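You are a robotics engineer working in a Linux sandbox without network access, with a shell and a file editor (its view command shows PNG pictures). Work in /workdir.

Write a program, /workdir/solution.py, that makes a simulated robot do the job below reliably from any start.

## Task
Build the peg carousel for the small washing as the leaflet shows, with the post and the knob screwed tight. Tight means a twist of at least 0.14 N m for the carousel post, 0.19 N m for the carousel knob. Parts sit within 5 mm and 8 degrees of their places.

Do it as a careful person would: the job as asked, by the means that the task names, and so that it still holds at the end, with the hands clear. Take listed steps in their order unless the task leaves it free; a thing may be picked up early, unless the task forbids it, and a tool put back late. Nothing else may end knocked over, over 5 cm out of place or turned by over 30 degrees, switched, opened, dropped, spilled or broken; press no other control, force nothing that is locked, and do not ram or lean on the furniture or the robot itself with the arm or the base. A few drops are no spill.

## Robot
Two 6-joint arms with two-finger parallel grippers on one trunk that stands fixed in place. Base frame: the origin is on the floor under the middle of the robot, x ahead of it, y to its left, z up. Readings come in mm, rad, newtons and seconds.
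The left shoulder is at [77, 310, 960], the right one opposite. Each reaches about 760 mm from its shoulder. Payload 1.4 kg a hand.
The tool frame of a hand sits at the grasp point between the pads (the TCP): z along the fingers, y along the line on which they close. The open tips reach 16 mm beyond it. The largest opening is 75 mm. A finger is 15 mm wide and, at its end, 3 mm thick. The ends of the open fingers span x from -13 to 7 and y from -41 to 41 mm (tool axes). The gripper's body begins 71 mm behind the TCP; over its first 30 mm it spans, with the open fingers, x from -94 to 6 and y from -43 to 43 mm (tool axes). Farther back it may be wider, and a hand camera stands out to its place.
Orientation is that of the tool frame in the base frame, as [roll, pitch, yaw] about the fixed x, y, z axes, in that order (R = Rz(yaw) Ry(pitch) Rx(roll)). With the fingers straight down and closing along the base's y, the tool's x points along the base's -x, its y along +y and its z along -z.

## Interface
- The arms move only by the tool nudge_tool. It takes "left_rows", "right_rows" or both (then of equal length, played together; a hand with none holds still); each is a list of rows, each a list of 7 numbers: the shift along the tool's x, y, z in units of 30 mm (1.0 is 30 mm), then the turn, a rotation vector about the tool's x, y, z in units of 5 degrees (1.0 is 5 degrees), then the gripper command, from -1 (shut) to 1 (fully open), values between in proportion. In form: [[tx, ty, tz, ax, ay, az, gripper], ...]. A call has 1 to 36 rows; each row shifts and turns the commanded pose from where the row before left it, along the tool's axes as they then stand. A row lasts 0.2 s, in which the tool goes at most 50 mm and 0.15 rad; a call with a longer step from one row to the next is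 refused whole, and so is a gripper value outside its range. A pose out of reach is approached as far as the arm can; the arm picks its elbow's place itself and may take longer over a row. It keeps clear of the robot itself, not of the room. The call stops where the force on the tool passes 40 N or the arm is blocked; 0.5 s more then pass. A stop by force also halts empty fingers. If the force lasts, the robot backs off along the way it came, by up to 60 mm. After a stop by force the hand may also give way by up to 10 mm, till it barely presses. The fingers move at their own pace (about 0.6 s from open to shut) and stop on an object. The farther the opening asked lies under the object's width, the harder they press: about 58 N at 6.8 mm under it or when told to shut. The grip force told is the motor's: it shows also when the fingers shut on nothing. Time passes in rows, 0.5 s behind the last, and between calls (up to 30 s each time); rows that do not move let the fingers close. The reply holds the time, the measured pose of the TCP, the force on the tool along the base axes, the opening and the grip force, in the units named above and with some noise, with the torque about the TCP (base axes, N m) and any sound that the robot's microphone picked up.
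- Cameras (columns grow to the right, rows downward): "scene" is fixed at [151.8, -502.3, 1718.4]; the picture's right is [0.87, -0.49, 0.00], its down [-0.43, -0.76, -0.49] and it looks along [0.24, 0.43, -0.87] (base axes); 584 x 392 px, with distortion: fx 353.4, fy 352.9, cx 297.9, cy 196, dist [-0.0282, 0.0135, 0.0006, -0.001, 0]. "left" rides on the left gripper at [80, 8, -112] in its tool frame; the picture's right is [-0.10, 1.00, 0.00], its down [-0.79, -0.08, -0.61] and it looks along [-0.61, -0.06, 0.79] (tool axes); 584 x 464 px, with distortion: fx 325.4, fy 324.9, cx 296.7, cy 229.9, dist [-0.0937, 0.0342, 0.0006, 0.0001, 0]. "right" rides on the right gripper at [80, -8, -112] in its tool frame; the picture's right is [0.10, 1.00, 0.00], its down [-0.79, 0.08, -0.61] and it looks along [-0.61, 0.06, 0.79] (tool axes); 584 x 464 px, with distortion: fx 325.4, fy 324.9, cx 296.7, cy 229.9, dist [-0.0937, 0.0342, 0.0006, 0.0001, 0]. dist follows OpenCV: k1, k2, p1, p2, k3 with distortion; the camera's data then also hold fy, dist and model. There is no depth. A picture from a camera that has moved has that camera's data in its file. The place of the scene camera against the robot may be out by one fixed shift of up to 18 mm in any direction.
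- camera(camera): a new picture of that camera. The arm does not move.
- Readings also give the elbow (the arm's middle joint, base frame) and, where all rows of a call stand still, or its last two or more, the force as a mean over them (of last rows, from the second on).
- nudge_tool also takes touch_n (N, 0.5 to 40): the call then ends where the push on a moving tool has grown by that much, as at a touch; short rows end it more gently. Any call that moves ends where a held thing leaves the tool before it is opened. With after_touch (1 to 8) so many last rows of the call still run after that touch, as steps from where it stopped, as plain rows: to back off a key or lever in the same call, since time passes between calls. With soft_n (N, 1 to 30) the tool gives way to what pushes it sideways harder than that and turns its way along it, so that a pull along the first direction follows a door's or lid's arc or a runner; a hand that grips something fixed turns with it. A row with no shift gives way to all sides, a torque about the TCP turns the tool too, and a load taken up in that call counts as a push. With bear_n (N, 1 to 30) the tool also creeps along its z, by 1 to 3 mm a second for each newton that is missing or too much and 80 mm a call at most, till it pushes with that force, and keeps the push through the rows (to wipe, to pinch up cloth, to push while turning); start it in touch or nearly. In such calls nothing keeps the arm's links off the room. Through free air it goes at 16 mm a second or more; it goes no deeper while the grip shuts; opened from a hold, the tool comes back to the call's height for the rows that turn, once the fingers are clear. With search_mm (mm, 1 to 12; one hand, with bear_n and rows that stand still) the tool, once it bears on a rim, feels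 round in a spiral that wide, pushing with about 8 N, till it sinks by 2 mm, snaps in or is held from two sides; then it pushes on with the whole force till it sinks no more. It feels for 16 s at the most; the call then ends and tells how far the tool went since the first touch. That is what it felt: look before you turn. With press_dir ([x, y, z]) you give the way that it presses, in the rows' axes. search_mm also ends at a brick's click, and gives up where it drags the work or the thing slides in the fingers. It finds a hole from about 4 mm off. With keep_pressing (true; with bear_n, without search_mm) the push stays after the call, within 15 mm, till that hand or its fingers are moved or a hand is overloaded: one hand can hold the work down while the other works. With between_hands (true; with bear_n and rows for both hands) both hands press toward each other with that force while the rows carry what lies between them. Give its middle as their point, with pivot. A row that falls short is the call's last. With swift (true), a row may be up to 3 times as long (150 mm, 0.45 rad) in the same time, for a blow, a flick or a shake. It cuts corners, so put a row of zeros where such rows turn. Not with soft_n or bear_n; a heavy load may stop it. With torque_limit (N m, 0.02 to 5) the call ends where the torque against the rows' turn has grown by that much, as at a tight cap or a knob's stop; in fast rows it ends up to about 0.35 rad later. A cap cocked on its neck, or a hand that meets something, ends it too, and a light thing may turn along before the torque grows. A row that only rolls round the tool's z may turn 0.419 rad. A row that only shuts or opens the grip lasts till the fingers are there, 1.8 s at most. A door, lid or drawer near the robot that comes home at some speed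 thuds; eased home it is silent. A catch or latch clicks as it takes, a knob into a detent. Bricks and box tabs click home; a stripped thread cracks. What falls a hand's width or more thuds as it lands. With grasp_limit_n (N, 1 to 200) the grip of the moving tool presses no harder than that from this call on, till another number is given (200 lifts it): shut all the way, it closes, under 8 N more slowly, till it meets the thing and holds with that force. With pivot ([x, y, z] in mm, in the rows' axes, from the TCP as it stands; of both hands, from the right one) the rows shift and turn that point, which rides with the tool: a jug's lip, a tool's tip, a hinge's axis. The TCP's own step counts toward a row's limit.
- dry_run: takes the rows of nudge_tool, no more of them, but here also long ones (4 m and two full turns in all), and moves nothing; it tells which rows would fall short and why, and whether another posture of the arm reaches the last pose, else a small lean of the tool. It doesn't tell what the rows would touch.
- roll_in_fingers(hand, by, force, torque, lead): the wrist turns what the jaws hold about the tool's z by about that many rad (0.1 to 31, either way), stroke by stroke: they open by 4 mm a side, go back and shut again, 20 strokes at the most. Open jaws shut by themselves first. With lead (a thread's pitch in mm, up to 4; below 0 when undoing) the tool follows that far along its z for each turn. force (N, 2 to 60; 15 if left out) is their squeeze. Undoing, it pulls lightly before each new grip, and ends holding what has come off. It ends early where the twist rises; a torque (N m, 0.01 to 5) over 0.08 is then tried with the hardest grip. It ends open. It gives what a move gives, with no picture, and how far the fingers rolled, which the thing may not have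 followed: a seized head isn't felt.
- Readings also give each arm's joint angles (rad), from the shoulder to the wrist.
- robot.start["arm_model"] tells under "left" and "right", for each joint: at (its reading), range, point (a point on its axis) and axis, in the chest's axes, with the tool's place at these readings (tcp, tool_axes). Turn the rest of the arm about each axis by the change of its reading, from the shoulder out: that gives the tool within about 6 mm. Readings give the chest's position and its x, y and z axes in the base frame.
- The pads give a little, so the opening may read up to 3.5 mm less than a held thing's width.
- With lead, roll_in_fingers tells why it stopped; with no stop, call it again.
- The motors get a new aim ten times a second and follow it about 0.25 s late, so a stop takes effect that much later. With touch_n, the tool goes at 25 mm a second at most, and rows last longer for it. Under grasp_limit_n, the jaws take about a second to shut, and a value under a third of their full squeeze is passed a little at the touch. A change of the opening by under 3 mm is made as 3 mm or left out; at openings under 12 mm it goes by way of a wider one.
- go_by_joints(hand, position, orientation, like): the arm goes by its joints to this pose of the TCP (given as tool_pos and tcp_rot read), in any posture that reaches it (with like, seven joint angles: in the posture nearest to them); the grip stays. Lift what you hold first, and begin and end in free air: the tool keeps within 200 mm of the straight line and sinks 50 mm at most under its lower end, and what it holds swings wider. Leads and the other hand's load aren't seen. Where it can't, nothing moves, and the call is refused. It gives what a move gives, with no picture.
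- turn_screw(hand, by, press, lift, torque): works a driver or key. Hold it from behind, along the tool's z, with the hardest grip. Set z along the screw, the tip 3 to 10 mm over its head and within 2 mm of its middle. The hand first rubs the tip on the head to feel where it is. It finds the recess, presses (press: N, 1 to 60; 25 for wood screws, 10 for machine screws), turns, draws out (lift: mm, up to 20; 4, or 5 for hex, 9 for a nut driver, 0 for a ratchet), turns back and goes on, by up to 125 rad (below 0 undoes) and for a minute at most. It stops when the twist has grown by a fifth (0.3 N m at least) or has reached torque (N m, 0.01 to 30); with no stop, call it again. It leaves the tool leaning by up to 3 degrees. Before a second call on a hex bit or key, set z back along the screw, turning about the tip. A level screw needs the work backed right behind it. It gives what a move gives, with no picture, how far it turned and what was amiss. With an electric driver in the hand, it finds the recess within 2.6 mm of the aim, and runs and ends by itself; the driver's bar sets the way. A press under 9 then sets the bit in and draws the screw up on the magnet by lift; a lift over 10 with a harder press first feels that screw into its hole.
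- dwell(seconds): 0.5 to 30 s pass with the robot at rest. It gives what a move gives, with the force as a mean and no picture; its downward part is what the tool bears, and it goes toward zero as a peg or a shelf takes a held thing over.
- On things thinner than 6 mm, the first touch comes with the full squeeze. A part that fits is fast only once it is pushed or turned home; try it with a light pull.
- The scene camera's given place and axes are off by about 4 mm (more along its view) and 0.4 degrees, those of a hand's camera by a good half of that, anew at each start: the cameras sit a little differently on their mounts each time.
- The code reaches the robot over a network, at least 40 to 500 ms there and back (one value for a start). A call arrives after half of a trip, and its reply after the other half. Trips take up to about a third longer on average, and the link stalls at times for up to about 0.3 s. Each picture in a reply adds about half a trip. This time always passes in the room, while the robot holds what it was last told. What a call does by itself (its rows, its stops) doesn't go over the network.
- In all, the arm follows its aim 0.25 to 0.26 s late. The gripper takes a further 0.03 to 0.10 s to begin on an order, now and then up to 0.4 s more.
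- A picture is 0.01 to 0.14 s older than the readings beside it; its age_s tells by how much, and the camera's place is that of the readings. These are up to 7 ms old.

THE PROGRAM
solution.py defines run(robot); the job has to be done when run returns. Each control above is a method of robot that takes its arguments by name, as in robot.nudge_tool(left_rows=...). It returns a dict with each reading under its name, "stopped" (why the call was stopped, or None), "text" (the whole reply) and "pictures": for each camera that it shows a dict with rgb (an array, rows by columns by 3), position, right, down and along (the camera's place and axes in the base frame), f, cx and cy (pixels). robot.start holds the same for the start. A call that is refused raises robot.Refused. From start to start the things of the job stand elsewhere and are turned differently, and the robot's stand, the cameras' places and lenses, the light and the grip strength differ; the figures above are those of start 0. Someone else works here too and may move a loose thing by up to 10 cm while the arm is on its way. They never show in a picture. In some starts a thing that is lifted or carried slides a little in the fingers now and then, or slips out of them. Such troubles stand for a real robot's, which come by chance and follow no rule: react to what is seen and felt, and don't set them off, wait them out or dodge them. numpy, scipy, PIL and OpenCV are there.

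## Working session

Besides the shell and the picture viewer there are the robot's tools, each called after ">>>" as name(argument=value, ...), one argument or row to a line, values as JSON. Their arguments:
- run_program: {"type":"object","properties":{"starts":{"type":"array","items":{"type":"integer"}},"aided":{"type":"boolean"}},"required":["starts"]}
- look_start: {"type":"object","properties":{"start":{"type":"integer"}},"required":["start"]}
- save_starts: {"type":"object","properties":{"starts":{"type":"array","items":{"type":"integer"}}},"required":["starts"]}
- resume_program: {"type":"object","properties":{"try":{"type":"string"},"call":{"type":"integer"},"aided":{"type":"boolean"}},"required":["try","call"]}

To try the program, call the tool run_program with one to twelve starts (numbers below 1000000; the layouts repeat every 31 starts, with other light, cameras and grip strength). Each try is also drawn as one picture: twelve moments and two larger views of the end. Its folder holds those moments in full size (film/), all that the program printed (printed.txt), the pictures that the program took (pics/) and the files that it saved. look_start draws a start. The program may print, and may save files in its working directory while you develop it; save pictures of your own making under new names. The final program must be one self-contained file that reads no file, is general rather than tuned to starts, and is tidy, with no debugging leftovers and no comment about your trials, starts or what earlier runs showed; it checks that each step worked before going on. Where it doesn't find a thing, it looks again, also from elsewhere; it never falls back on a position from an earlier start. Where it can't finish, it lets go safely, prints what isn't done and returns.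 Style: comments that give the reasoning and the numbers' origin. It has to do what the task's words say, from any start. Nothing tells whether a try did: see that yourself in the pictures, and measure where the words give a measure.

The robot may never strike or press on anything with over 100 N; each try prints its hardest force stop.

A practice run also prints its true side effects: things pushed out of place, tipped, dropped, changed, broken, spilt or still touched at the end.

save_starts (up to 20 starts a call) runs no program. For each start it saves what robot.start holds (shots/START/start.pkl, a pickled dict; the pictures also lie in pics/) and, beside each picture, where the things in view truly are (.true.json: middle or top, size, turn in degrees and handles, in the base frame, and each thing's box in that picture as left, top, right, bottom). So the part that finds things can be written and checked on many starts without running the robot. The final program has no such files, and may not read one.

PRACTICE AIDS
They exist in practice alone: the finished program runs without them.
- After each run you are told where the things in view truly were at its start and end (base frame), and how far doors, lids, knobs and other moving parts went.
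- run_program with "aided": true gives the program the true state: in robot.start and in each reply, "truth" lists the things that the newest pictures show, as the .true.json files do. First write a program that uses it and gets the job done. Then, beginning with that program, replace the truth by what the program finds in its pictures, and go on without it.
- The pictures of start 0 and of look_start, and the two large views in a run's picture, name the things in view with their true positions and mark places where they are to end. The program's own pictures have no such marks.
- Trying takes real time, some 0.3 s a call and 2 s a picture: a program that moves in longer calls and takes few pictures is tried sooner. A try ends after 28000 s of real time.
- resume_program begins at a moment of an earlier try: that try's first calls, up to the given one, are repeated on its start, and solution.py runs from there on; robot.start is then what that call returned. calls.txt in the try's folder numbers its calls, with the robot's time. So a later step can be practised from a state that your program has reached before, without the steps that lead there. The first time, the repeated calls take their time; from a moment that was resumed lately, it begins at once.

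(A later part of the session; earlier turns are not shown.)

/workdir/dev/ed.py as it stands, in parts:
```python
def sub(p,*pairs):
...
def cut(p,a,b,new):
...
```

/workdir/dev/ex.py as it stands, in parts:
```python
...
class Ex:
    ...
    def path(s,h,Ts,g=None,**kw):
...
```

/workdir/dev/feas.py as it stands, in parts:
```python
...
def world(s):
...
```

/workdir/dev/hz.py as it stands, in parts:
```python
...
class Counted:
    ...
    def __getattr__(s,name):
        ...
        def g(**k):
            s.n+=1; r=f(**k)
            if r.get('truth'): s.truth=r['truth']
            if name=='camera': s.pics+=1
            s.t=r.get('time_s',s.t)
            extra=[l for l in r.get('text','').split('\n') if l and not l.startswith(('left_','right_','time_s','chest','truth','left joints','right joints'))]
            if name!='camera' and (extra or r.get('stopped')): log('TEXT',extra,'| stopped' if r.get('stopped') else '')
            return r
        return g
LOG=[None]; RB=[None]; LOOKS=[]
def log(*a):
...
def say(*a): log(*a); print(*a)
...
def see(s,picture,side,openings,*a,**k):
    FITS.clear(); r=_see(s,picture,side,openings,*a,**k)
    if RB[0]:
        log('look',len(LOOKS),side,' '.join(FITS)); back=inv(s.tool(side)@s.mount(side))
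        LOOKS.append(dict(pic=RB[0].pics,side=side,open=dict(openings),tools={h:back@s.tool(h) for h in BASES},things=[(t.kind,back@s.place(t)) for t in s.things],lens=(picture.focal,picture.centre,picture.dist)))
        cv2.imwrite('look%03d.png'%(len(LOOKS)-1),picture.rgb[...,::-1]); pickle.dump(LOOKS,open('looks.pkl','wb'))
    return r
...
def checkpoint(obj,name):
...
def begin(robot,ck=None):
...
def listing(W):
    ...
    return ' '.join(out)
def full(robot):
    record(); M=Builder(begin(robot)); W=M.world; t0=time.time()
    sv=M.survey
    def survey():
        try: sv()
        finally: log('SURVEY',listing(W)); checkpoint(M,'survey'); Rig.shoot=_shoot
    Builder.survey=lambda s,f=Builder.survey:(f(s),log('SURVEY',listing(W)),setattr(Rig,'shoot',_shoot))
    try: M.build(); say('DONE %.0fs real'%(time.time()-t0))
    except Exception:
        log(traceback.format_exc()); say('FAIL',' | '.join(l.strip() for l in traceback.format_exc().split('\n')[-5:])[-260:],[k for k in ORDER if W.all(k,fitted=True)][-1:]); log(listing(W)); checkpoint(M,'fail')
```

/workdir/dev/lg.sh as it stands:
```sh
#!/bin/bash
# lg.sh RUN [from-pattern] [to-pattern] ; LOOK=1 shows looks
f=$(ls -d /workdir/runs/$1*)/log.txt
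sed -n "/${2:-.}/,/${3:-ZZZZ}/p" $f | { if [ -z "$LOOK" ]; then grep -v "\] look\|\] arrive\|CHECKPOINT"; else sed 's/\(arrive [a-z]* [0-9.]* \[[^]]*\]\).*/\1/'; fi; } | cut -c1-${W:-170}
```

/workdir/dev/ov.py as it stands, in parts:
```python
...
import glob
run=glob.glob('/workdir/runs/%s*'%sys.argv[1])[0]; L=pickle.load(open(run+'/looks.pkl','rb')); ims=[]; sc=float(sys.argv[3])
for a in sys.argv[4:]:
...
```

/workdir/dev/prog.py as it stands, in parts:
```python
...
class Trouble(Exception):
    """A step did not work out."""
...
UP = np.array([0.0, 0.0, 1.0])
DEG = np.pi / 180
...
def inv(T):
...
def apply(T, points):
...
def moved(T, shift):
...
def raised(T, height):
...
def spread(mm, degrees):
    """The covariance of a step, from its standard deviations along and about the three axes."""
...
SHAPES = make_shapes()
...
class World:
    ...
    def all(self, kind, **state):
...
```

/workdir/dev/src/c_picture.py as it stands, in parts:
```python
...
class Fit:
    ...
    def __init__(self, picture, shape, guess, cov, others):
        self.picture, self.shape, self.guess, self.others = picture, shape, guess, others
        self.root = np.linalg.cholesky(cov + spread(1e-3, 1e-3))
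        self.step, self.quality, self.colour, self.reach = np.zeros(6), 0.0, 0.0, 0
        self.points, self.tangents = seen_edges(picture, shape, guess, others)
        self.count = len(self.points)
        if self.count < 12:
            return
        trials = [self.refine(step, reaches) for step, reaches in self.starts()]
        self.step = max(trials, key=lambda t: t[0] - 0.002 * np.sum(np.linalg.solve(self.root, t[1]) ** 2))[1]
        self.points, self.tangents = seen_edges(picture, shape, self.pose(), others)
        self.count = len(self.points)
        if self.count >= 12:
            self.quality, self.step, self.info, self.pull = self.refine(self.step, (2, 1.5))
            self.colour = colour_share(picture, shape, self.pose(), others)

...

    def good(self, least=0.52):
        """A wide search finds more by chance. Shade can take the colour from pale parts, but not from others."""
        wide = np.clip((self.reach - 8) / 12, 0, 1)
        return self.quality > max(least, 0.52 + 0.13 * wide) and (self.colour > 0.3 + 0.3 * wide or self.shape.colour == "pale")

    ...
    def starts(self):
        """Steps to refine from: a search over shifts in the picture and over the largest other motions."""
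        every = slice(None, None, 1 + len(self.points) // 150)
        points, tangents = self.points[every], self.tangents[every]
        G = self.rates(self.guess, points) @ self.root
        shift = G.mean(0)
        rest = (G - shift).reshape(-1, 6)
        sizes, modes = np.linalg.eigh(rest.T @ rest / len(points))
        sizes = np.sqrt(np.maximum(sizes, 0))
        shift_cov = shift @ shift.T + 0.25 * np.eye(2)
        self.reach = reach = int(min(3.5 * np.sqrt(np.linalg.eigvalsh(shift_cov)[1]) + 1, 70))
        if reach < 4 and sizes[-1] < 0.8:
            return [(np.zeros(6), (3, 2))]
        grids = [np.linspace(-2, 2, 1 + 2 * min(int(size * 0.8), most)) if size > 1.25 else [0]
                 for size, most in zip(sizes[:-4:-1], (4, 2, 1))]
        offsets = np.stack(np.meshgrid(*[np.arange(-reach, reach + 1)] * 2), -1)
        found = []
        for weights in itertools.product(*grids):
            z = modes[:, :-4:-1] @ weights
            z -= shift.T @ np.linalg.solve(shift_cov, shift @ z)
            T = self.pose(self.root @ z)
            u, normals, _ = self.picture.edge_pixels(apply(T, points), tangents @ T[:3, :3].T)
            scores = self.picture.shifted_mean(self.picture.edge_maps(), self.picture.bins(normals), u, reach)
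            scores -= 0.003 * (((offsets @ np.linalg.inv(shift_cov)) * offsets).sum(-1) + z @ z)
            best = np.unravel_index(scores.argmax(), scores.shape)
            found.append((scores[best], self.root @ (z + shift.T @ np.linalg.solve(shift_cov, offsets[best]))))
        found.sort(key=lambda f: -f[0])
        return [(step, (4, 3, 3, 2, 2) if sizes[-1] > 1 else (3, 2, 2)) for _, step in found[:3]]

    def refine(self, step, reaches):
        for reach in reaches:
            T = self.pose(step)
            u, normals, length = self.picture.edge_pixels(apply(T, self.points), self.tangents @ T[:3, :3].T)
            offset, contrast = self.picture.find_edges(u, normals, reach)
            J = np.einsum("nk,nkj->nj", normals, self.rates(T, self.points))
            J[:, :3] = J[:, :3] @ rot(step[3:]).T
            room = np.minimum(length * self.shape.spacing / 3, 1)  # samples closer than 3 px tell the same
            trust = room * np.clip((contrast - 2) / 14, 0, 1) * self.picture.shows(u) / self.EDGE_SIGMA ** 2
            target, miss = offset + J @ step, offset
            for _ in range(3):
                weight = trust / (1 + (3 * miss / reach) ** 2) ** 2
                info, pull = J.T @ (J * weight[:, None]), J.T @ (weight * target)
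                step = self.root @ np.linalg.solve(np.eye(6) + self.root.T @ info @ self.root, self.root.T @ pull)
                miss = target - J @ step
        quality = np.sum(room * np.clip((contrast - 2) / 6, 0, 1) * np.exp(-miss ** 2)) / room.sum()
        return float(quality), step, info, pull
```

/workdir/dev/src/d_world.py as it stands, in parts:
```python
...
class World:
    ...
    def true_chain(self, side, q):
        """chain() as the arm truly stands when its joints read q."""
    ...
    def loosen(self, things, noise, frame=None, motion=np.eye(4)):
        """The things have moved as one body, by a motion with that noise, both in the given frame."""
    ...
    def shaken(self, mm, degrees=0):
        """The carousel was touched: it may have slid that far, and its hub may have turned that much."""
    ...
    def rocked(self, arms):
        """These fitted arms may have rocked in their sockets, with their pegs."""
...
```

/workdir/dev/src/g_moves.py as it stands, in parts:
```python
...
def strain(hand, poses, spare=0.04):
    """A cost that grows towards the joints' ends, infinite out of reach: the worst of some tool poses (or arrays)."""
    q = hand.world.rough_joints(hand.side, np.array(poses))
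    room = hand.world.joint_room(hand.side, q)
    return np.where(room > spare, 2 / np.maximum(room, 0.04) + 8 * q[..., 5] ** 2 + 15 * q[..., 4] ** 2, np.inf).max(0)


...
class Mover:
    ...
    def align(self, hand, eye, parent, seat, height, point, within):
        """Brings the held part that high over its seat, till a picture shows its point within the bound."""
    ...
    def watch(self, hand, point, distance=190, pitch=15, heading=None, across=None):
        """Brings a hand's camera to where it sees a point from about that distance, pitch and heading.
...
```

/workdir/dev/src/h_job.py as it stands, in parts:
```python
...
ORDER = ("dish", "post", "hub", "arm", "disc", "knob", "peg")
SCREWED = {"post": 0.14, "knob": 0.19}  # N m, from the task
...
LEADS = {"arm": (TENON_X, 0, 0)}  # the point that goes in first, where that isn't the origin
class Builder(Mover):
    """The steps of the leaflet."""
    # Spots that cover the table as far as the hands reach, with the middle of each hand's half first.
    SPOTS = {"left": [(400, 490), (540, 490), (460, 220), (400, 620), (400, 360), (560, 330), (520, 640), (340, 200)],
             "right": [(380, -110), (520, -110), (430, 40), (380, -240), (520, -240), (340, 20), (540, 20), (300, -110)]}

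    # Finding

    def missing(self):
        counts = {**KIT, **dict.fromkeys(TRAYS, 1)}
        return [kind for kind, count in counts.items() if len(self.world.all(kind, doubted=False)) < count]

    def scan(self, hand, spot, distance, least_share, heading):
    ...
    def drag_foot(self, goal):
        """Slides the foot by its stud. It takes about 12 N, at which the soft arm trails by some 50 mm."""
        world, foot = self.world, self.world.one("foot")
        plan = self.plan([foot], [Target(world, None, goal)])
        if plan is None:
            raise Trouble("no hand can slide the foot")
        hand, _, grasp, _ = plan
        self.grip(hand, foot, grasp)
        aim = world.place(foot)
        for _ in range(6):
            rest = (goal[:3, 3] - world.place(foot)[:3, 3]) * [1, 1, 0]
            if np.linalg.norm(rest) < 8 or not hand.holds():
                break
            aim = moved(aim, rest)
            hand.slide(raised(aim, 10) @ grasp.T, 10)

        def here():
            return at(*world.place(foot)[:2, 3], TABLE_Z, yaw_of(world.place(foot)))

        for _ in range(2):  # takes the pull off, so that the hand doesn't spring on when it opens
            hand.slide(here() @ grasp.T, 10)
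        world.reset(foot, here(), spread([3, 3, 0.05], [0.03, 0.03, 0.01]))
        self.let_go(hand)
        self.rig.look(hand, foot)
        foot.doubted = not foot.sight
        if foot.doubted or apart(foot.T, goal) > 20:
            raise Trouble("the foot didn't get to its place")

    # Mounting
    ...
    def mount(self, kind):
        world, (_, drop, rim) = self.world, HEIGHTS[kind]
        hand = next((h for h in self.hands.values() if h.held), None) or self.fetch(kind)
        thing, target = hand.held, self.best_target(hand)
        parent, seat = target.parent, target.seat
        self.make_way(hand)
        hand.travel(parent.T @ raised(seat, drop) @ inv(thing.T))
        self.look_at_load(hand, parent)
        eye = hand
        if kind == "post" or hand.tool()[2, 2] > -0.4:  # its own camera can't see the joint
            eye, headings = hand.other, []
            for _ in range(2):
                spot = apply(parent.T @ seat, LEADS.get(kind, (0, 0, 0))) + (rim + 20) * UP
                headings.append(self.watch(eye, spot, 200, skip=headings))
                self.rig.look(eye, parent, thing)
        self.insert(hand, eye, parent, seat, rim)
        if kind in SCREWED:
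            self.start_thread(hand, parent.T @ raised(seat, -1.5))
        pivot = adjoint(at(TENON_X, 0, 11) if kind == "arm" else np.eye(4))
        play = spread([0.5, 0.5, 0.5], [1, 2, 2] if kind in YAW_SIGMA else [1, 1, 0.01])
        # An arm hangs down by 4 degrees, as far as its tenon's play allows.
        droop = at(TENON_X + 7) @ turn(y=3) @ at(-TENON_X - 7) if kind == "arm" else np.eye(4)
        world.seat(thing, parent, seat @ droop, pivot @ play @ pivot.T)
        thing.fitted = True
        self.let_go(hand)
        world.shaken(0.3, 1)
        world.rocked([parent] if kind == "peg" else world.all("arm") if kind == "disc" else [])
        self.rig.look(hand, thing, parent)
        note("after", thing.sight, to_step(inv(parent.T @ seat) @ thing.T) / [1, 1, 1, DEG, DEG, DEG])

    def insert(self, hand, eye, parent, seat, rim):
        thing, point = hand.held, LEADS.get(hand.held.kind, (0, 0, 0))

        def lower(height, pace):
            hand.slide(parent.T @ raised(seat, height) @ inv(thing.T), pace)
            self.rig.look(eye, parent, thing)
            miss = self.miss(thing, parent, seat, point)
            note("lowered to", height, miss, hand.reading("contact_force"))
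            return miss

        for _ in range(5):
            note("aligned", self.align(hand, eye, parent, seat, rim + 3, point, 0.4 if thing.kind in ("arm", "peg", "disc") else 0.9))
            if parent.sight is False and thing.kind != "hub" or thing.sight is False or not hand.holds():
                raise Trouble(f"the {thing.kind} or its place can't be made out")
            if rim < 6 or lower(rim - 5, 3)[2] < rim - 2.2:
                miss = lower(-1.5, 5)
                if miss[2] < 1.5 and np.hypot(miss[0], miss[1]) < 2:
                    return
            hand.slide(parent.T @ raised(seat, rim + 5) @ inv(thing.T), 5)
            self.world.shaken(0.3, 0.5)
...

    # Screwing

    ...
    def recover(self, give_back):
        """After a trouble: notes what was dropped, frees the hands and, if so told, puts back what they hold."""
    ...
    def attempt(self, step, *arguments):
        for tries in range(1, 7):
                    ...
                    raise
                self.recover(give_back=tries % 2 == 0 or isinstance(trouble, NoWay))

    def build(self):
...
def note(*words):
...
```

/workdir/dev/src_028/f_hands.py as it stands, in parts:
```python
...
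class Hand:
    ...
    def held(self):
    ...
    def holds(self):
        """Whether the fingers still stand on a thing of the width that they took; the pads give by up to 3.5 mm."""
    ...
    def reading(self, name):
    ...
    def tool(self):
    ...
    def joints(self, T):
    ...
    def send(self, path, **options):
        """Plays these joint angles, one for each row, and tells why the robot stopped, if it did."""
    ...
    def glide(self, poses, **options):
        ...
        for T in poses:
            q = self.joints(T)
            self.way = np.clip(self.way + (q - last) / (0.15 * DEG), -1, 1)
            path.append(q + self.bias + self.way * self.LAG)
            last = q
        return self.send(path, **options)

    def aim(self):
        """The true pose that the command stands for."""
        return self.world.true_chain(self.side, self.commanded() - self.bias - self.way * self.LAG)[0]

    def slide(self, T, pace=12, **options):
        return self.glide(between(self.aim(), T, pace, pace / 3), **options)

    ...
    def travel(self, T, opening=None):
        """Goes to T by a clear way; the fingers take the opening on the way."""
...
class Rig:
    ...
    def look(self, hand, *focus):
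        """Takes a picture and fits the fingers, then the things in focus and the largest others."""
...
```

View /workdir/v/a.png

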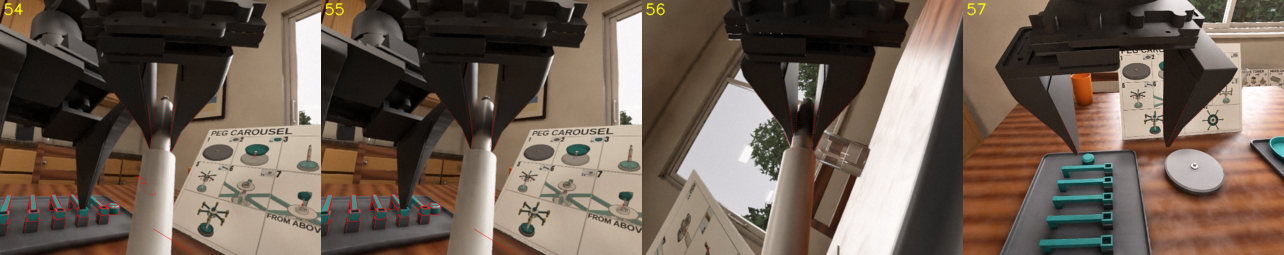

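```bash
cd /workdir/dev; cat > e1.py <<'E'
from ed import *
cut('c_picture.py','''            best = np.unravel_index(scores.argmax(), scores.shape)
            found.append''','''    def refine''','''            for _ in range(2):
                best = offsets[np.unravel_index(scores.argmax(), scores.shape)]
                found.append((scores.max(), best, self.root @ (z + shift.T @ np.linalg.solve(shift_cov, best))))
                scores[np.abs(offsets - best).max(-1) < 5] = -1
        found.sort(key=lambda f: -f[0])
        rivals = [f for f in found if np.abs(f[1] - found[0][1]).max() >= 5 and f[0] > 0.7 * found[0][0]]
        return [(f[2], (4, 3, 3, 2, 2) if sizes[-1] > 1 else (3, 2, 2)) for f in found[:2] + rivals[:2]]

''')
sub('c_picture.py','''        self.step = max(trials, key=lambda t: t[0] - 0.002 * np.sum(np.linalg.solve(self.root, t[1]) ** 2))[1]
''','''        self.step = max(trials, key=lambda t: t[0] - 0.002 * self.surprise(t[1]) ** 2)[1]
''','''    def good(self, least=0.52):
        """A wide search finds more by chance. Shade can take the colour from pale parts, but not from others."""
        wide = np.clip((self.reach - 8) / 12, 0, 1)
        return self.quality > max(least, 0.52 + 0.13 * wide) and (self.colour > 0.3 + 0.3 * wide or self.shape.colour == "pale")''',
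'''    def surprise(self, step):
        """The length of a step in standard deviations of the guess."""
        return np.linalg.norm(np.linalg.solve(self.root, step))

    def good(self, least=0):
        """More is asked of a wide search or an unlikely result. Shade can take the colour from pale parts only."""
        wide = np.clip((self.reach - 8) / 12, 0, 1)
        least = max(least, 0.52 + 0.13 * wide, min(0.06 * self.surprise(self.step) + 0.34, 0.8))
        return self.quality > least and (self.colour > 0.3 + 0.3 * wide or self.shape.colour == "pale")''')
sub('f_hands.py','''        q = self.joints(T)
        ahead = self.joints(moved(T, 5 * onward)) - q
        self.way = np.where(np.abs(ahead) > 0.03 * DEG, np.sign(ahead), np.where(self.way < 0, -1.0, 1.0))
        for _ in range(tries):
            aim = q + self.bias + self.way * self.LAG
            if self.send([aim - self.way * self.RUN_UP * k for k in (1, 1, 0.5, 0.15, 0)]):
''','''        q = self.joints(T)
        if np.abs((q - self.world.joints[self.side]) * self.LEVERS).max() > 60:  # too far to go unchecked
            self.travel(moved(T, -12 * onward))
        ahead = self.joints(moved(T, onward)) - q
        self.way = np.where(np.abs(ahead) > 0.006 * DEG, np.sign(ahead), np.where(self.way < 0, -1.0, 1.0))
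        run_up = self.way * self.RUN_UP
        beyond = (apply(self.world.true_chain(self.side, q - run_up)[0], point) - apply(T, point)) @ onward
        run_up += ahead * max(beyond + 5, 0)  # some joints alone would lead into the work, so it starts 5 mm short
        for _ in range(tries):
            aim = q + self.bias + self.way * self.LAG
            if self.send([aim - run_up * k for k in (1, 1, 0.5, 0.15, 0)]):
''')
cut('h_job.py','''        eye = hand
        if kind == "post"''','''        if kind in SCREWED:
            self.start_thread''','''        self.insert(hand, parent, seat, rim)
''')
cut('h_job.py','''    def insert(self''','''    # Screwing''','''    def insert(self, hand, parent, seat, rim):
        thing, point = hand.held, LEADS.get(hand.held.kind, (0, 0, 0))
        # A hand's own camera can't see the lower end of the post, nor what a level hand brings in.
        eye = hand.other if thing.kind == "post" or hand.tool()[2, 2] > -0.4 else hand
        hover, ray = rim + (6 if thing.kind == "post" else 3), hand.tool()[:3, 1]

        def lower(height, pace):
            hand.slide(parent.T @ raised(seat, height) @ inv(thing.T), pace)
            self.rig.look(eye, parent, thing)
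            miss = self.miss(thing, parent, seat, point)
            note("lowered to", height, miss, hand.reading("contact_force"))
            return miss

        for tries in range(5):
            for _ in range(0 if eye is hand else 1 if tries else 2):  # one view alone doesn't tell the depth
                ray = self.watch(eye, apply(parent.T @ seat, point) + (rim + 15) * UP, 190, across=ray)
                self.rig.look(eye, parent, thing)
                note("view", ray, self.miss(thing, parent, seat, point))
            note("aligned", self.align(hand, eye, parent, seat, hover, point, 0.4 if thing.kind in ("arm", "peg", "disc") else 0.8))
            if parent.sight is False and thing.kind != "hub" or thing.sight is False or not hand.holds():
                raise Trouble(f"the {thing.kind} or its place can't be made out")
            if rim < 6 or lower(rim - 5, 3)[2] < rim - 2.2:
                miss = lower(-1.5, 5)
                if miss[2] < 1.5 and np.hypot(miss[0], miss[1]) < 2:
                    return
            hand.slide(parent.T @ raised(seat, hover + 4) @ inv(thing.T), 5)
            self.world.loosen([thing], spread(0.3, [0.1, 0.7, 0.1]), np.eye(4))  # a push turns it between the pads
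            self.world.shaken(0.3, 0.5)
            self.world.rocked([parent] if thing.kind == "peg" else [])
        raise Trouble(f"the {thing.kind} doesn't go in")

''')
sub('h_job.py','''                self.recover(give_back=tries % 2 == 0 or isinstance(trouble, NoWay))''','''                with contextlib.suppress(Trouble):
                    self.recover(give_back=tries % 2 == 0 or isinstance(trouble, NoWay))''',
'''    SPOTS = {"left": [(400, 490), (540, 490), (460, 220), (400, 620), (400, 360), (560, 330), (520, 640), (340, 200)],
             "right": [(380, -110), (520, -110), (430, 40), (380, -240), (520, -240), (340, 20), (540, 20), (300, -110)]}''',
'''    SPOTS = {"left": [(370, 490), (500, 490), (280, 490), (400, 620), (400, 360), (460, 220), (560, 350), (540, 630), (300, 200)],
             "right": [(370, -110), (480, 20), (280, -110), (520, -130), (380, -240), (480, 180), (300, 20), (520, -260)]}''')
sub('g_moves.py','''2 / np.maximum(room, 0.04) + 8 * q[..., 5] ** 2 + 15 * q[..., 4] ** 2, np.inf).max(0)''','''cost, np.inf).max(0)''',
'''    return np.where(room > spare''','''    cost = 2 / np.maximum(room, 0.04) + 8 * q[..., 5] ** 2 + 15 * q[..., 4] ** 2 + 40 * np.maximum(1.1 - q[..., 2], 0) ** 2
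    return np.where(room > spare''')
E
python3 e1.py; python3 build.py
python3 - <<'E'
s=open('hz.py').read()
s=s.replace("s.n+=1; r=f(**k)\n","s.n+=1\n            try: r=f(**k)\n            except s.Refused as e: tape(name,k,str(e)); raise\n            tape(name,k,r)\n")
s=s.replace("LOG=[None]","""TAPE=[None]
def tape(name,k,r):
    if TAPE[0] is False: return
    if TAPE[0] is None:
        TAPE[0]=open('tape.pkl','wb'); pickle.dump(RB[0].start,TAPE[0]); open('prog_used.py','w').write(open(prog.__file__).read())
    if isinstance(r,dict):
        r=dict(r); r['pictures']={c:dict(p,rgb=cv2.imencode('.png',p['rgb'])[1]) for c,p in (r.get('pictures') or {}).items()} if name=='camera' else {}
    pickle.dump((name,k,r),TAPE[0]); TAPE[0].flush()
LOG=[None]""",1)
s=s.replace("cv2.imwrite('look%03d.png'%(len(LOOKS)-1),picture.rgb[...,::-1]); pickle.dump(LOOKS,open('looks.pkl','wb'))","TAPE[0] is False or (cv2.imwrite('look%03d.png'%(len(LOOKS)-1),picture.rgb[...,::-1]),pickle.dump(LOOKS[-1],open('looks.pkl','ab')))")
i=s.index('def full(robot)')
s=s[:i]+'''def full(robot,stop=None):
    M=Builder(begin(robot)); W=M.world; t0=time.time()
    sv=Builder.survey
    def survey(s):
        sv(s); log('SURVEY',listing(W))
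        if stop=='survey': raise Trouble('stop')
    Builder.survey=survey
    try: M.build(); say('DONE %.0fs real'%(time.time()-t0))
    except Exception:
        log(traceback.format_exc()); say('FAIL',traceback.format_exc().split('\\n')[-2][-150:],[k for k in ORDER if W.all(k,fitted=True)][-1:]); log(listing(W))
    checkpoint(M,'end')
'''
open('hz.py','w').write(s)
s=open('ov.py').read()
s=s.replace("L=pickle.load(open(run+'/looks.pkl','rb'));","L=loads(run+'/looks.pkl');")
open('ov.py','w').write(s)
open('dl.py','a').write('''
def loads(p):
    f=open(p,'rb'); out=[]
    while True:
        try: out.append(pickle.load(f))
        except Exception: return out[0] if len(out)==1 and isinstance(out[0],list) else out
''')
open('rp.py','w').write('''"""replay(run, n): runs the program snapshot of a run offline up to call n and returns the Builder"""
import sys,glob,importlib.util,os,pickle
def replay(run,n,current=False):
    d=glob.glob('/workdir/runs/%s*'%run)[0]
    if not current:
        spec=importlib.util.spec_from_file_location('prog',d+'/prog_used.py'); m=importlib.util.module_from_spec(spec); sys.modules['prog']=m; spec.loader.exec_module(m)
    import hz,cv2
    ck='/tmp/rp_%s_%d.pkl'%(os.path.basename(d),n)
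    T=hz.loads(d+'/tape.pkl'); hz.TAPE[0]=False; hz.LOG[0]=open('/tmp/rp_log.txt','w')
    class Stop(BaseException): pass
    class Fake:
        class Refused(Exception): pass
        start=T[0]; i=0; limit=n
        def __getattr__(s,name):
            def g(**k):
                if s.i>=s.limit: raise Stop
                s.i+=1; nm,kk,r=T[s.i]; assert nm==name,(s.i,nm,name)
                if isinstance(r,str): raise s.Refused(r)
                return dict(r,pictures={c:dict(p,rgb=cv2.imdecode(p['rgb'],1)) for c,p in r['pictures'].items()})
            return g
    fake=Fake()
    if os.path.exists(ck) and not current:
        M=pickle.load(open(ck,'rb')); fake.i=n; M.rig.robot=hz.RB[0]=hz.Counted(fake,n)
        for t in M.world.things: t.shape=hz.SHAPES[t.kind]
    else:
        M=hz.Builder(hz.begin(fake))
        try: M.build()
        except Stop: pass
        rb=M.rig.robot; M.rig.robot=None; pickle.dump(M,open(ck,'wb')); M.rig.robot=rb
    fake.limit=10**9; M.tape=T
    return M
''')
E
python3 t5.py 0 6 028_start1 028_start0; cat /workdir/solution.py
```

```text
028_start0 49s [18, 9, 4, 4, 2, 2] arm:21 foot:22 peg:15 peg:14 peg:14 peg:13 peg:14 peg:14 hub:14 disc:15 peg tray post? arm:22 arm:22 arm:22 knob arm tray arm:22 arm:22
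028_start1 25s [15, 6, 3, 1, 1, 0] arm:17 arm(10):19 arm:19 arm:17 arm(92):20 dish:19 peg:8 peg:12 peg:11 peg:13 hub:15 disc:19 foot:15 peg tray post arm:19 knob arm tray peg:15 peg:10
import sys; sys.path.insert(0,'/workdir/dev')
from hz import *
def run(robot): full(robot)
```

>>> run_program(
  starts=[0,1,9],
  aided=true,
)

```text
start 0: the program ran to its end; ended at 1117 s after 623 calls; force stops 0; side effects: carousel hub is still touched; picture: runs/029_start0/film.png
truly, at the start (base frame, mm): carousel foot middle [521.0, 179.0, 771.0], turned -175.0 degrees; drip dish middle [576.0, -136.0, 772.0], turned -92.0 degrees; carousel hub middle [375.0, -236.0, 785.0], turned -92.0 degrees; carousel arm middle [357.0, 423.0, 778.0], turned -83.0 degrees; hanging peg middle [356.0, -72.0, 793.0], turned -92.0 degrees; carousel arm middle [401.0, 428.0, 778.0], turned -83.0 degrees; hanging peg middle [354.0, -134.0, 793.0], turned -92.0 degrees; carousel arm middle [445.0, 434.0, 778.0], turned -83.0 degrees; hanging peg middle [418.0, -75.0, 793.0], turned -92.0 degrees; carousel arm middle [488.0, 440.0, 778.0], turned -83.0 degrees; hanging peg middle [416.0, -137.0, 793.0], turned -92.0 degrees; carousel arm middle [532.0, 445.0, 778.0], turned -83.0 degrees; hanging peg middle [480.0, -77.0, 793.0], turned -92.0 degrees; carousel arm middle [576.0, 451.0, 778.0], turned -83.0 degrees; hanging peg middle [467.0, -166.0, 793.0], turned 86.0 degrees; clamp disc middle [489.0, -241.0, 768.0], turned -92.0 degrees
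truly, at the end (base frame, mm): carousel foot middle [358.0, 42.0, 771.0], turned 97.0 degrees; drip dish middle [359.0, 42.0, 786.0], turned 115.0 degrees; carousel hub middle [385.0, 64.0, 1069.0], turned -60.0 degrees; carousel arm middle [357.0, 423.0, 778.0], turned -83.0 degrees; hanging peg middle [356.0, -74.0, 793.0], turned -92.0 degrees; hanging peg middle [354.0, -136.0, 793.0], turned -92.0 degrees; carousel arm middle [445.0, 434.0, 778.0], turned -83.0 degrees; hanging peg middle [418.0, -76.0, 793.0], turned -92.0 degrees; carousel arm middle [488.0, 440.0, 778.0], turned -83.0 degrees; hanging peg middle [416.0, -138.0, 793.0], turned -92.0 degrees; carousel arm middle [532.0, 445.0, 778.0], turned -83.0 degrees; hanging peg middle [480.0, -78.0, 793.0], turned -92.0 degrees; carousel arm middle [576.0, 451.0, 778.0], turned -83.0 degrees; hanging peg middle [467.0, -167.0, 793.0], turned 86.0 degrees; clamp disc middle [490.0, -241.0, 768.0], turned -92.0 degrees; carousel post middle [358.0, 42.0, 884.0], turned 110.0 degrees
again: the foot isn't where it was
again: the hub doesn't go in
again: the hub doesn't go in
again: the hub doesn't go in
again: the hub doesn't go in
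again: the hub sits so in the fingers that it can't be brought in
again: the hub sits so in the fingers that it can't be brought in
FAIL prog.NoWay: the hub sits so in the fingers that it can't be brought in ['post']

start 1: the program ran to its end; ended at 1673 s after 763 calls; force stops 0; side effects: carousel arm2 is still touched; picture: runs/029_start1/film.png
truly, at the start (base frame, mm): carousel foot middle [477.0, 139.0, 771.0], turned 113.0 degrees; drip dish middle [537.0, -134.0, 772.0], turned -96.0 degrees; carousel hub middle [330.0, -222.0, 785.0], turned -96.0 degrees; carousel arm middle [304.0, 440.0, 778.0], turned -91.0 degrees; hanging peg middle [322.0, -58.0, 793.0], turned -96.0 degrees; carousel arm middle [348.0, 439.0, 778.0], turned -91.0 degrees; hanging peg middle [315.0, -119.0, 793.0], turned -96.0 degrees; carousel arm middle [406.0, 537.0, 768.0], turned 0.0 degrees; hanging peg middle [383.0, -64.0, 793.0], turned -96.0 degrees; carousel arm middle [442.0, 487.0, 769.0], turned -92.0 degrees; hanging peg middle [377.0, -125.0, 793.0], turned -96.0 degrees; carousel arm middle [480.0, 436.0, 778.0], turned -91.0 degrees; hanging peg middle [445.0, -70.0, 793.0], turned -96.0 degrees; carousel arm middle [524.0, 436.0, 778.0], turned -91.0 degrees; hanging peg middle [439.0, -132.0, 793.0], turned -96.0 degrees; clamp disc middle [445.0, -234.0, 768.0], turned -96.0 degrees
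truly, at the end (base frame, mm): carousel foot middle [343.0, 66.0, 771.0], turned 104.0 degrees; drip dish middle [343.0, 66.0, 786.0], turned -58.0 degrees; carousel hub middle [343.0, 67.0, 953.0], turned -82.0 degrees; carousel arm middle [263.0, 100.0, 948.0], turned 158.0 degrees; hanging peg middle [322.0, -58.0, 793.0], turned -96.0 degrees; carousel arm middle [215.0, 43.0, 980.0], turned -123.0 degrees; hanging peg middle [315.0, -119.0, 793.0], turned -96.0 degrees; carousel arm middle [423.0, 34.0, 948.0], turned -22.0 degrees; hanging peg middle [383.0, -64.0, 793.0], turned -96.0 degrees; carousel arm middle [330.0, 153.0, 948.0], turned 98.0 degrees; hanging peg middle [377.0, -125.0, 793.0], turned -96.0 degrees; carousel arm middle [480.0, 436.0, 778.0], turned -91.0 degrees; hanging peg middle [445.0, -70.0, 793.0], turned -96.0 degrees; carousel arm middle [524.0, 436.0, 778.0], turned -91.0 degrees; hanging peg middle [439.0, -132.0, 793.0], turned -96.0 degrees; clamp disc middle [445.0, -234.0, 768.0], turned -96.0 degrees
again: the arm sits so in the fingers that it can't be brought in
again: there is no clear way for the hand
again: the arm or its place can't be made out
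again: the arm fell short of a pose
again: the arm doesn't go in
again: the arm doesn't go in
again: there is no clear way for the hand
again: there is no clear way for the hand
again: the arm sits so in the fingers that it can't be brought in
again: the arm sits so in the fingers that it can't be brought in
FAIL prog.NoWay: the arm sits so in the fingers that it can't be brought in ['arm']

start 9: the program ran to its end; ended at 751 s after 307 calls; force stops 0; side effects: none; picture: runs/029_start9/film.png
truly, at the start (base frame, mm): carousel foot middle [459.0, 286.0, 771.0], turned -69.0 degrees; drip dish middle [477.0, -28.0, 772.0], turned -92.0 degrees; carousel hub middle [277.0, -131.0, 785.0], turned -92.0 degrees; carousel arm middle [250.0, 566.0, 778.0], turned -92.0 degrees; hanging peg middle [257.0, 33.0, 793.0], turned -92.0 degrees; carousel arm middle [294.0, 565.0, 778.0], turned -92.0 degrees; hanging peg middle [255.0, -29.0, 793.0], turned -92.0 degrees; carousel arm middle [338.0, 563.0, 778.0], turned -92.0 degrees; hanging peg middle [319.0, 31.0, 793.0], turned -92.0 degrees; carousel arm middle [382.0, 562.0, 778.0], turned -92.0 degrees; hanging peg middle [317.0, -31.0, 793.0], turned -92.0 degrees; carousel arm middle [426.0, 560.0, 778.0], turned -92.0 degrees; hanging peg middle [381.0, 29.0, 793.0], turned -92.0 degrees; carousel arm middle [470.0, 559.0, 778.0], turned -92.0 degrees; hanging peg middle [379.0, -33.0, 793.0], turned -92.0 degrees; clamp disc middle [392.0, -134.0, 768.0], turned -92.0 degrees
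truly, at the end (base frame, mm): carousel foot middle [369.0, 142.0, 771.0], turned -127.0 degrees; drip dish middle [369.0, 148.0, 789.0], turned 60.0 degrees; carousel hub middle [276.0, -134.0, 785.0], turned -92.0 degrees; carousel arm middle [250.0, 566.0, 778.0], turned -92.0 degrees; hanging peg middle [256.0, 29.0, 793.0], turned -91.0 degrees; carousel arm middle [294.0, 565.0, 778.0], turned -92.0 degrees; hanging peg middle [254.0, -33.0, 793.0], turned -92.0 degrees; carousel arm middle [338.0, 563.0, 778.0], turned -92.0 degrees; hanging peg middle [318.0, 28.0, 793.0], turned -91.0 degrees; carousel arm middle [382.0, 562.0, 778.0], turned -92.0 degrees; hanging peg middle [316.0, -34.0, 793.0], turned -91.0 degrees; carousel arm middle [426.0, 560.0, 778.0], turned -92.0 degrees; hanging peg middle [380.0, 26.0, 793.0], turned -91.0 degrees; carousel arm middle [470.0, 559.0, 778.0], turned -92.0 degrees; hanging peg middle [378.0, -36.0, 793.0], turned -91.0 degrees; clamp disc middle [391.0, -138.0, 768.0], turned -92.0 degrees
again: the post doesn't get tight
again: the fingers missed the post
again: there is no clear way for the hand
again: there is no clear way for the hand
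again: there is no clear way for the hand
again: there is no clear way for the hand
FAIL prog.NoWay: there is no clear way for the hand ['post']
```

```bash
cd /workdir/dev; ./lg.sh 029_start0 . "===== hub" | grep -v "\] find\|\] tray\|height\|^ " | cut -c1-150 | awk '!/stroke [0-9]/ || ++n%4==0' | head -60; LOOK=1 W=150 ./lg.sh 029_start0 "===== hub" | head -40
```

```text
[3 6s] missing ['dish', 'arm', 'knob', 'peg', 'foot', 'post', 'arm tray'] [[ 562. -118.  763.]
[5 20s] missing ['arm', 'knob', 'foot', 'post', 'arm tray'] [[680. 148. 772.]
[7 28s] missing ['arm', 'knob', 'post', 'arm tray'] []
[9 35s] missing ['arm', 'knob', 'post', 'arm tray'] [[ 729. -294.  772.]]
[11 41s] missing ['arm', 'knob', 'post', 'arm tray'] [[ 368. -286.  864.]]
[13 47s] missing ['arm', 'knob', 'post', 'arm tray'] [[ 384. -553.  772.]]
[15 53s] missing ['arm', 'knob', 'post', 'arm tray'] []
[19 66s] missing ['arm', 'knob', 'post', 'arm tray'] [[397. 438. 789.]
[21 75s] missing ['arm', 'knob', 'post', 'arm tray'] [[425. -39. 772.]
[23 81s] missing ['arm', 'knob', 'post', 'arm tray'] [[ 574. -253.  864.]]
[25 87s] missing ['arm', 'knob', 'arm tray'] []
[27 95s] missing ['arm', 'arm tray'] []
[29 103s] missing ['arm'] [[437. 442. 789.]]
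[31 116s] missing [] []
[31 116s] SURVEY peg:12 peg:11 peg:12 peg:11 hub:12 disc:11 peg tray dish:12 peg:12 peg:11 foot:13 post leaflet knob arm:12 arm:11 arm:12 arm:11 arm:1
[31 116s] foot [511.46 187.72] [374.59  76.01] 366.19 472.61 96
[31 116s] plan 13.43 left foot grasp 0 spin 0
[34 136s] TROUBLE the foot isn't where it was
[36 138s] missing ['foot'] []
[38 141s] missing [] []
[38 141s] foot [577.23 241.45] [374.48  75.87] 368.76 1585.88 95
[38 141s] plan 23.63 left foot grasp 10 spin 0
[51 171s] ===== dish
[51 171s] plan 26.96 left dish grasp 0 spin 0
[60 184s] in hand [ 0.15  0.66 -2.58 -0.75  1.19  1.11]
[66 195s] aligned [ 0.52 -0.22  5.76]
[68 196s] lowered to -1.5 [ 0.01 -0.56 -0.02] [-0.2, 0.4, 4.0]
[71 199s] after True [ 0.14 -0.63  0.17 -0.15 -0.08 -0.  ]
[71 199s] ===== post
[71 199s] plan 43.25 right post grasp 30 spin 0
[80 214s] in hand [ 2.07  0.72  0.73  0.31 -1.22 -0.44]
[84 225s] view [-0.08 -0.94 -0.34] [-4.05 -3.76 20.9 ]
[87 237s] view [ 0.86 -0.07 -0.5 ] [-6.69 -3.78 20.79]
[94 246s] aligned [-0.01 -0.48  8.13]
[96 248s] lowered to -1.5 [-0.73  1.61  0.16] [4.1, 4.5, 2.2]
[96 248s] start thread 28
[97 250s] TEXT ['stopped in row 7 (right hand): the torque grew by the amount asked; the commanded pose is now the measured one'] | stopped
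[100 253s] after True [-0.06 -0.06 -0.04  0.25 -0.32 -0.  ]
[100 253s] ===== screw post
[100 253s] strokes left 0 55.29 -124.71
[128 348s] stroke 715.81 False [-0.19, 0.23, -0.02] 12.8
[152 428s] stroke 1431.77 False [-0.14, -0.07, 0.03] 12.8
[157 449s] TEXT ['stopped in row 35 (left hand): the torque grew by the amount asked; the commanded pose is now the measured one'] | stopped
[158 450s] proof -1.1 [-0.19, 0.16, 0.14] [4.3, -3.1, -3.4]
[159 452s] proof -1.06 [-0.1, 0.03, 0.1] [-0.7, 1.9, -10.5]
[160 453s] proof -1.69 [-0.16, 0.23, 0.26] [4.5, -2.7, -2.1]
[167 468s] TEXT ['stopped in row 4 (left hand): the torque grew by the amount asked; the commanded pose is now the measured one'] | stopped
[168 470s] proof -1.61 [-0.07, 0.05, 0.06] [1.5, 2.2, -0.1]
[169 471s] proof -2.17 [0.14, 0.35, 0.09] [5.1, 0.0, 5.3]
[170 472s] proof -2.97 [0.23, 0.15, 0.27] [-1.2, 0.3, -0.4]
[172 484s] TEXT ['stopped in row 8 (left hand): the torque grew by the amount asked; the commanded pose is now the measured one'] | stopped
[173 485s] proof -2.13 [-0.07, 0.44, 0.22] [2.9, -5.2, 1.3]
[174 487s] proof -2.24 [-0.01, 0.64, 0.21] [2.3, -6.5, 4.2]
[175 488s] proof -3.2 [-0.1, 0.4, 0.37] [-1.4, -4.3, -0.8]
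[179 491s] ===== hub
[179 491s] plan 44.66 right hub grasp 30 spin 0
[189 510s] in hand [ 0.11  0.02  0.33  0.17 -0.02 -0.5 ]
[211 545s] aligned [ 7.35 -1.93 57.38]
[213 547s] lowered to 47 [14.09 -3.26 52.54] [1.4, -2.0, 17.2]
[234 576s] aligned [ 2.33 -0.81 55.48]
[179 491s] ===== hub
[179 491s] plan 44.66 right hub grasp 30 spin 0
[182 503s] look 51 right fing 0.80/0.0 hub 0.87/2.0 disc 0.87/0.1 dish 0.19/3.0 peg t 0.75/0.4 peg 0.87/0.1 peg 0.92/0.2 peg 0.88/0.1 peg 0.85/0.1
[184 506s] arrive right 0.55 [ 10.   3. 143.   3.   4.   0.]
[185 506s] look 52 right hub 0.85/1.5 disc 0.84/0.1 foot 0.39/10.8 peg t 0.75/0.3 peg 0.90/0.1 peg 0.83/0.1 peg 0.91/0.1 peg 0.91/0.1
[189 510s] look 53 right hub* 0.86/1.0 foot 0.62(c0.4)/13.0 disc 0.78/1.2 dish 0.72/11.2 peg t 0.55/0.3 peg 0.50(c0.6)/0.0 peg 0.46/0.0 peg 0.44/0.1
[189 510s] in hand [ 0.11  0.02  0.33  0.17 -0.02 -0.5 ]
[191 519s] look 54 right hub* 0.77/0.1 dish 0.30/1.8 post 0.36/3.4
[194 524s] arrive right 6.53 [48. 30. 56. 61.  1. -5.]
[195 524s] look 55 right hub* 0.78/0.1 post 0.34/4.8
[198 530s] arrive right 5.69 [48. 30. 57. 61.  1. -5.]
[199 530s] look 56 right hub* 0.79/0.1 post 0.32/5.5
[202 535s] arrive right 5.86 [48. 30. 57. 61.  1. -5.]
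[203 535s] look 57 right hub* 0.74(c0.6)/0.4 post 0.33/7.4
[206 540s] arrive right 6.85 [48. 30. 57. 61.  1. -5.]
[207 540s] look 58 right hub* 0.61/0.5 post 0.21/5.9
[210 545s] arrive right 7.14 [48. 30. 58. 60.  1. -5.]
[211 545s] look 59 right hub* 0.55/0.4 post 0.27/0.8
[211 545s] aligned [ 7.35 -1.93 57.38]
[213 547s] look 60 right hub* 0.30/0.1 hub* 0.42/6.8 post 0.27/5.4
[213 547s] lowered to 47 [14.09 -3.26 52.54] [1.4, -2.0, 17.2]
[217 554s] arrive right 4.59 [48. 30. 58. 60.  1. -5.]
[218 554s] look 61 right hub* 0.31/0.7 hub* 0.42/6.2 post 0.44/5.9
[221 559s] arrive right 5.17 [48. 30. 58. 60.  1. -5.]
[222 559s] look 62 right hub* 0.30/0.5 hub* 0.40/6.1 post 0.36/5.8
[225 565s] arrive right 2.44 [48. 30. 58. 60.  1. -5.]
[226 565s] look 63 right hub* 0.30/0.5 hub* 0.42/6.7 post 0.47/5.3
[229 571s] arrive right 1.51 [48. 30. 58. 60.  1. -5.]
[230 571s] look 64 right hub* 0.30/0.8 hub* 0.40/5.4 post 0.48/5.6
[233 576s] arrive right 1.95 [48. 30. 58. 60.  1. -5.]
[234 576s] look 65 right hub* 0.32/1.1 hub* 0.43/6.9 post 0.47/4.9
[234 576s] aligned [ 2.33 -0.81 55.48]
[236 578s] look 66 right hub* 0.31/1.7 hub* 0.39/5.0 post 0.44/5.1
[236 578s] lowered to 47 [ 3.68 -0.77 53.73] [-0.8, -3.2, 19.8]
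[240 585s] arrive right 1.66 [48. 30. 58. 60.  1. -5.]
[241 585s] look 67 right hub* 0.30/1.4 hub* 0.45/8.1 post 0.46/5.2
[244 590s] arrive right 0.99 [48. 30. 58. 60.  1. -5.]
[245 590s] look 68 right hub* 0.28/1.0 hub* 0.44/8.1 post 0.44/5.3
[246 593s] arrive right 0.28 [48. 30. 58. 60.  1. -5.]
[247 593s] look 69 right hub* 0.30/1.6 hub* 0.42/8.9 dish 0.25/1.5 post 0.44/5.6
```

```bash
cd /workdir/dev; LOOK=1 W=130 ./lg.sh 029_start0 "===== screw" "===== hub" | grep -v "TEXT\|proof" | sed 's/fing [0-9./]* //; s/ peg.*//; s/ hub.*//'; python3 ov.py 029_start0 3 0.7 38 44 49 50 53 54
```

```text
[100 253s] ===== screw post
[100 253s] strokes left 0 55.29 -124.71
[104 268s] look 40 left dish 0.82/2.7
[106 272s] arrive left 0.88 [-37.  36.  61.  78.   1.  -1.]
[110 288s] stroke 178.96 False [-0.27, 0.03, 0.02] 12.8
[112 289s] look 41 left dish 0.84/1.5
[112 289s] height [372.97  82.05 783.69]
[116 308s] stroke 357.76 False [-0.15, -0.14, 0.03] 12.8
[118 309s] look 42 left dish 0.83/1.1
[118 309s] height [374.8   82.7  782.75]
[122 328s] stroke 536.71 False [-0.2, 0.2, 0.05] 12.8
[124 329s] look 43 left dish 0.83/1.0
[124 329s] height [376.4   83.26 781.91]
[128 348s] stroke 715.81 False [-0.19, 0.23, -0.02] 12.8
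[130 349s] look 44 left dish 0.84/1.4
[130 349s] height [378.32  82.82 781.37]
[134 368s] stroke 894.65 False [-0.15, -0.28, 0.07] 12.8
[136 369s] look 45 left dish 0.85/0.4
[136 369s] height [378.96  82.53 780.73]
[140 388s] stroke 1073.85 False [-0.15, 0.16, 0.0] 12.8
[142 389s] look 46 left dish 0.85/1.6 foot 0.85/0.2
[142 389s] height [381.2   82.4  780.14]
[146 408s] stroke 1252.77 False [-0.11, -0.16, 0.08] 12.8
[148 409s] look 47 left dish 0.85/0.8 foot 0.84/0.2
[148 409s] height [383.1  83.5 779.8]
[152 428s] stroke 1431.77 False [-0.14, -0.07, 0.03] 12.8
[154 429s] look 48 left dish 0.83/0.8 foot 0.84/0.2
[154 429s] height [383.3   83.89 779.1 ]
[161 456s] stroke 1609.93 False [-0.24, -0.12, -0.02] 12.6
[164 458s] look 49 left dish 0.79/8.8
[164 458s] height [377.9   81.48 778.6 ]
[175 488s] stroke 1789.42 True [-0.1, 0.4, 0.37] 12.8
[179 491s] look 50 left dish 0.25/12.5 dish 0.40/20.9 foot 0.13/10.6 disc 0.68/2.3 post 0.31/10.0
[179 491s] height [377.9   81.46 778.1 ]
[179 491s] =====
```

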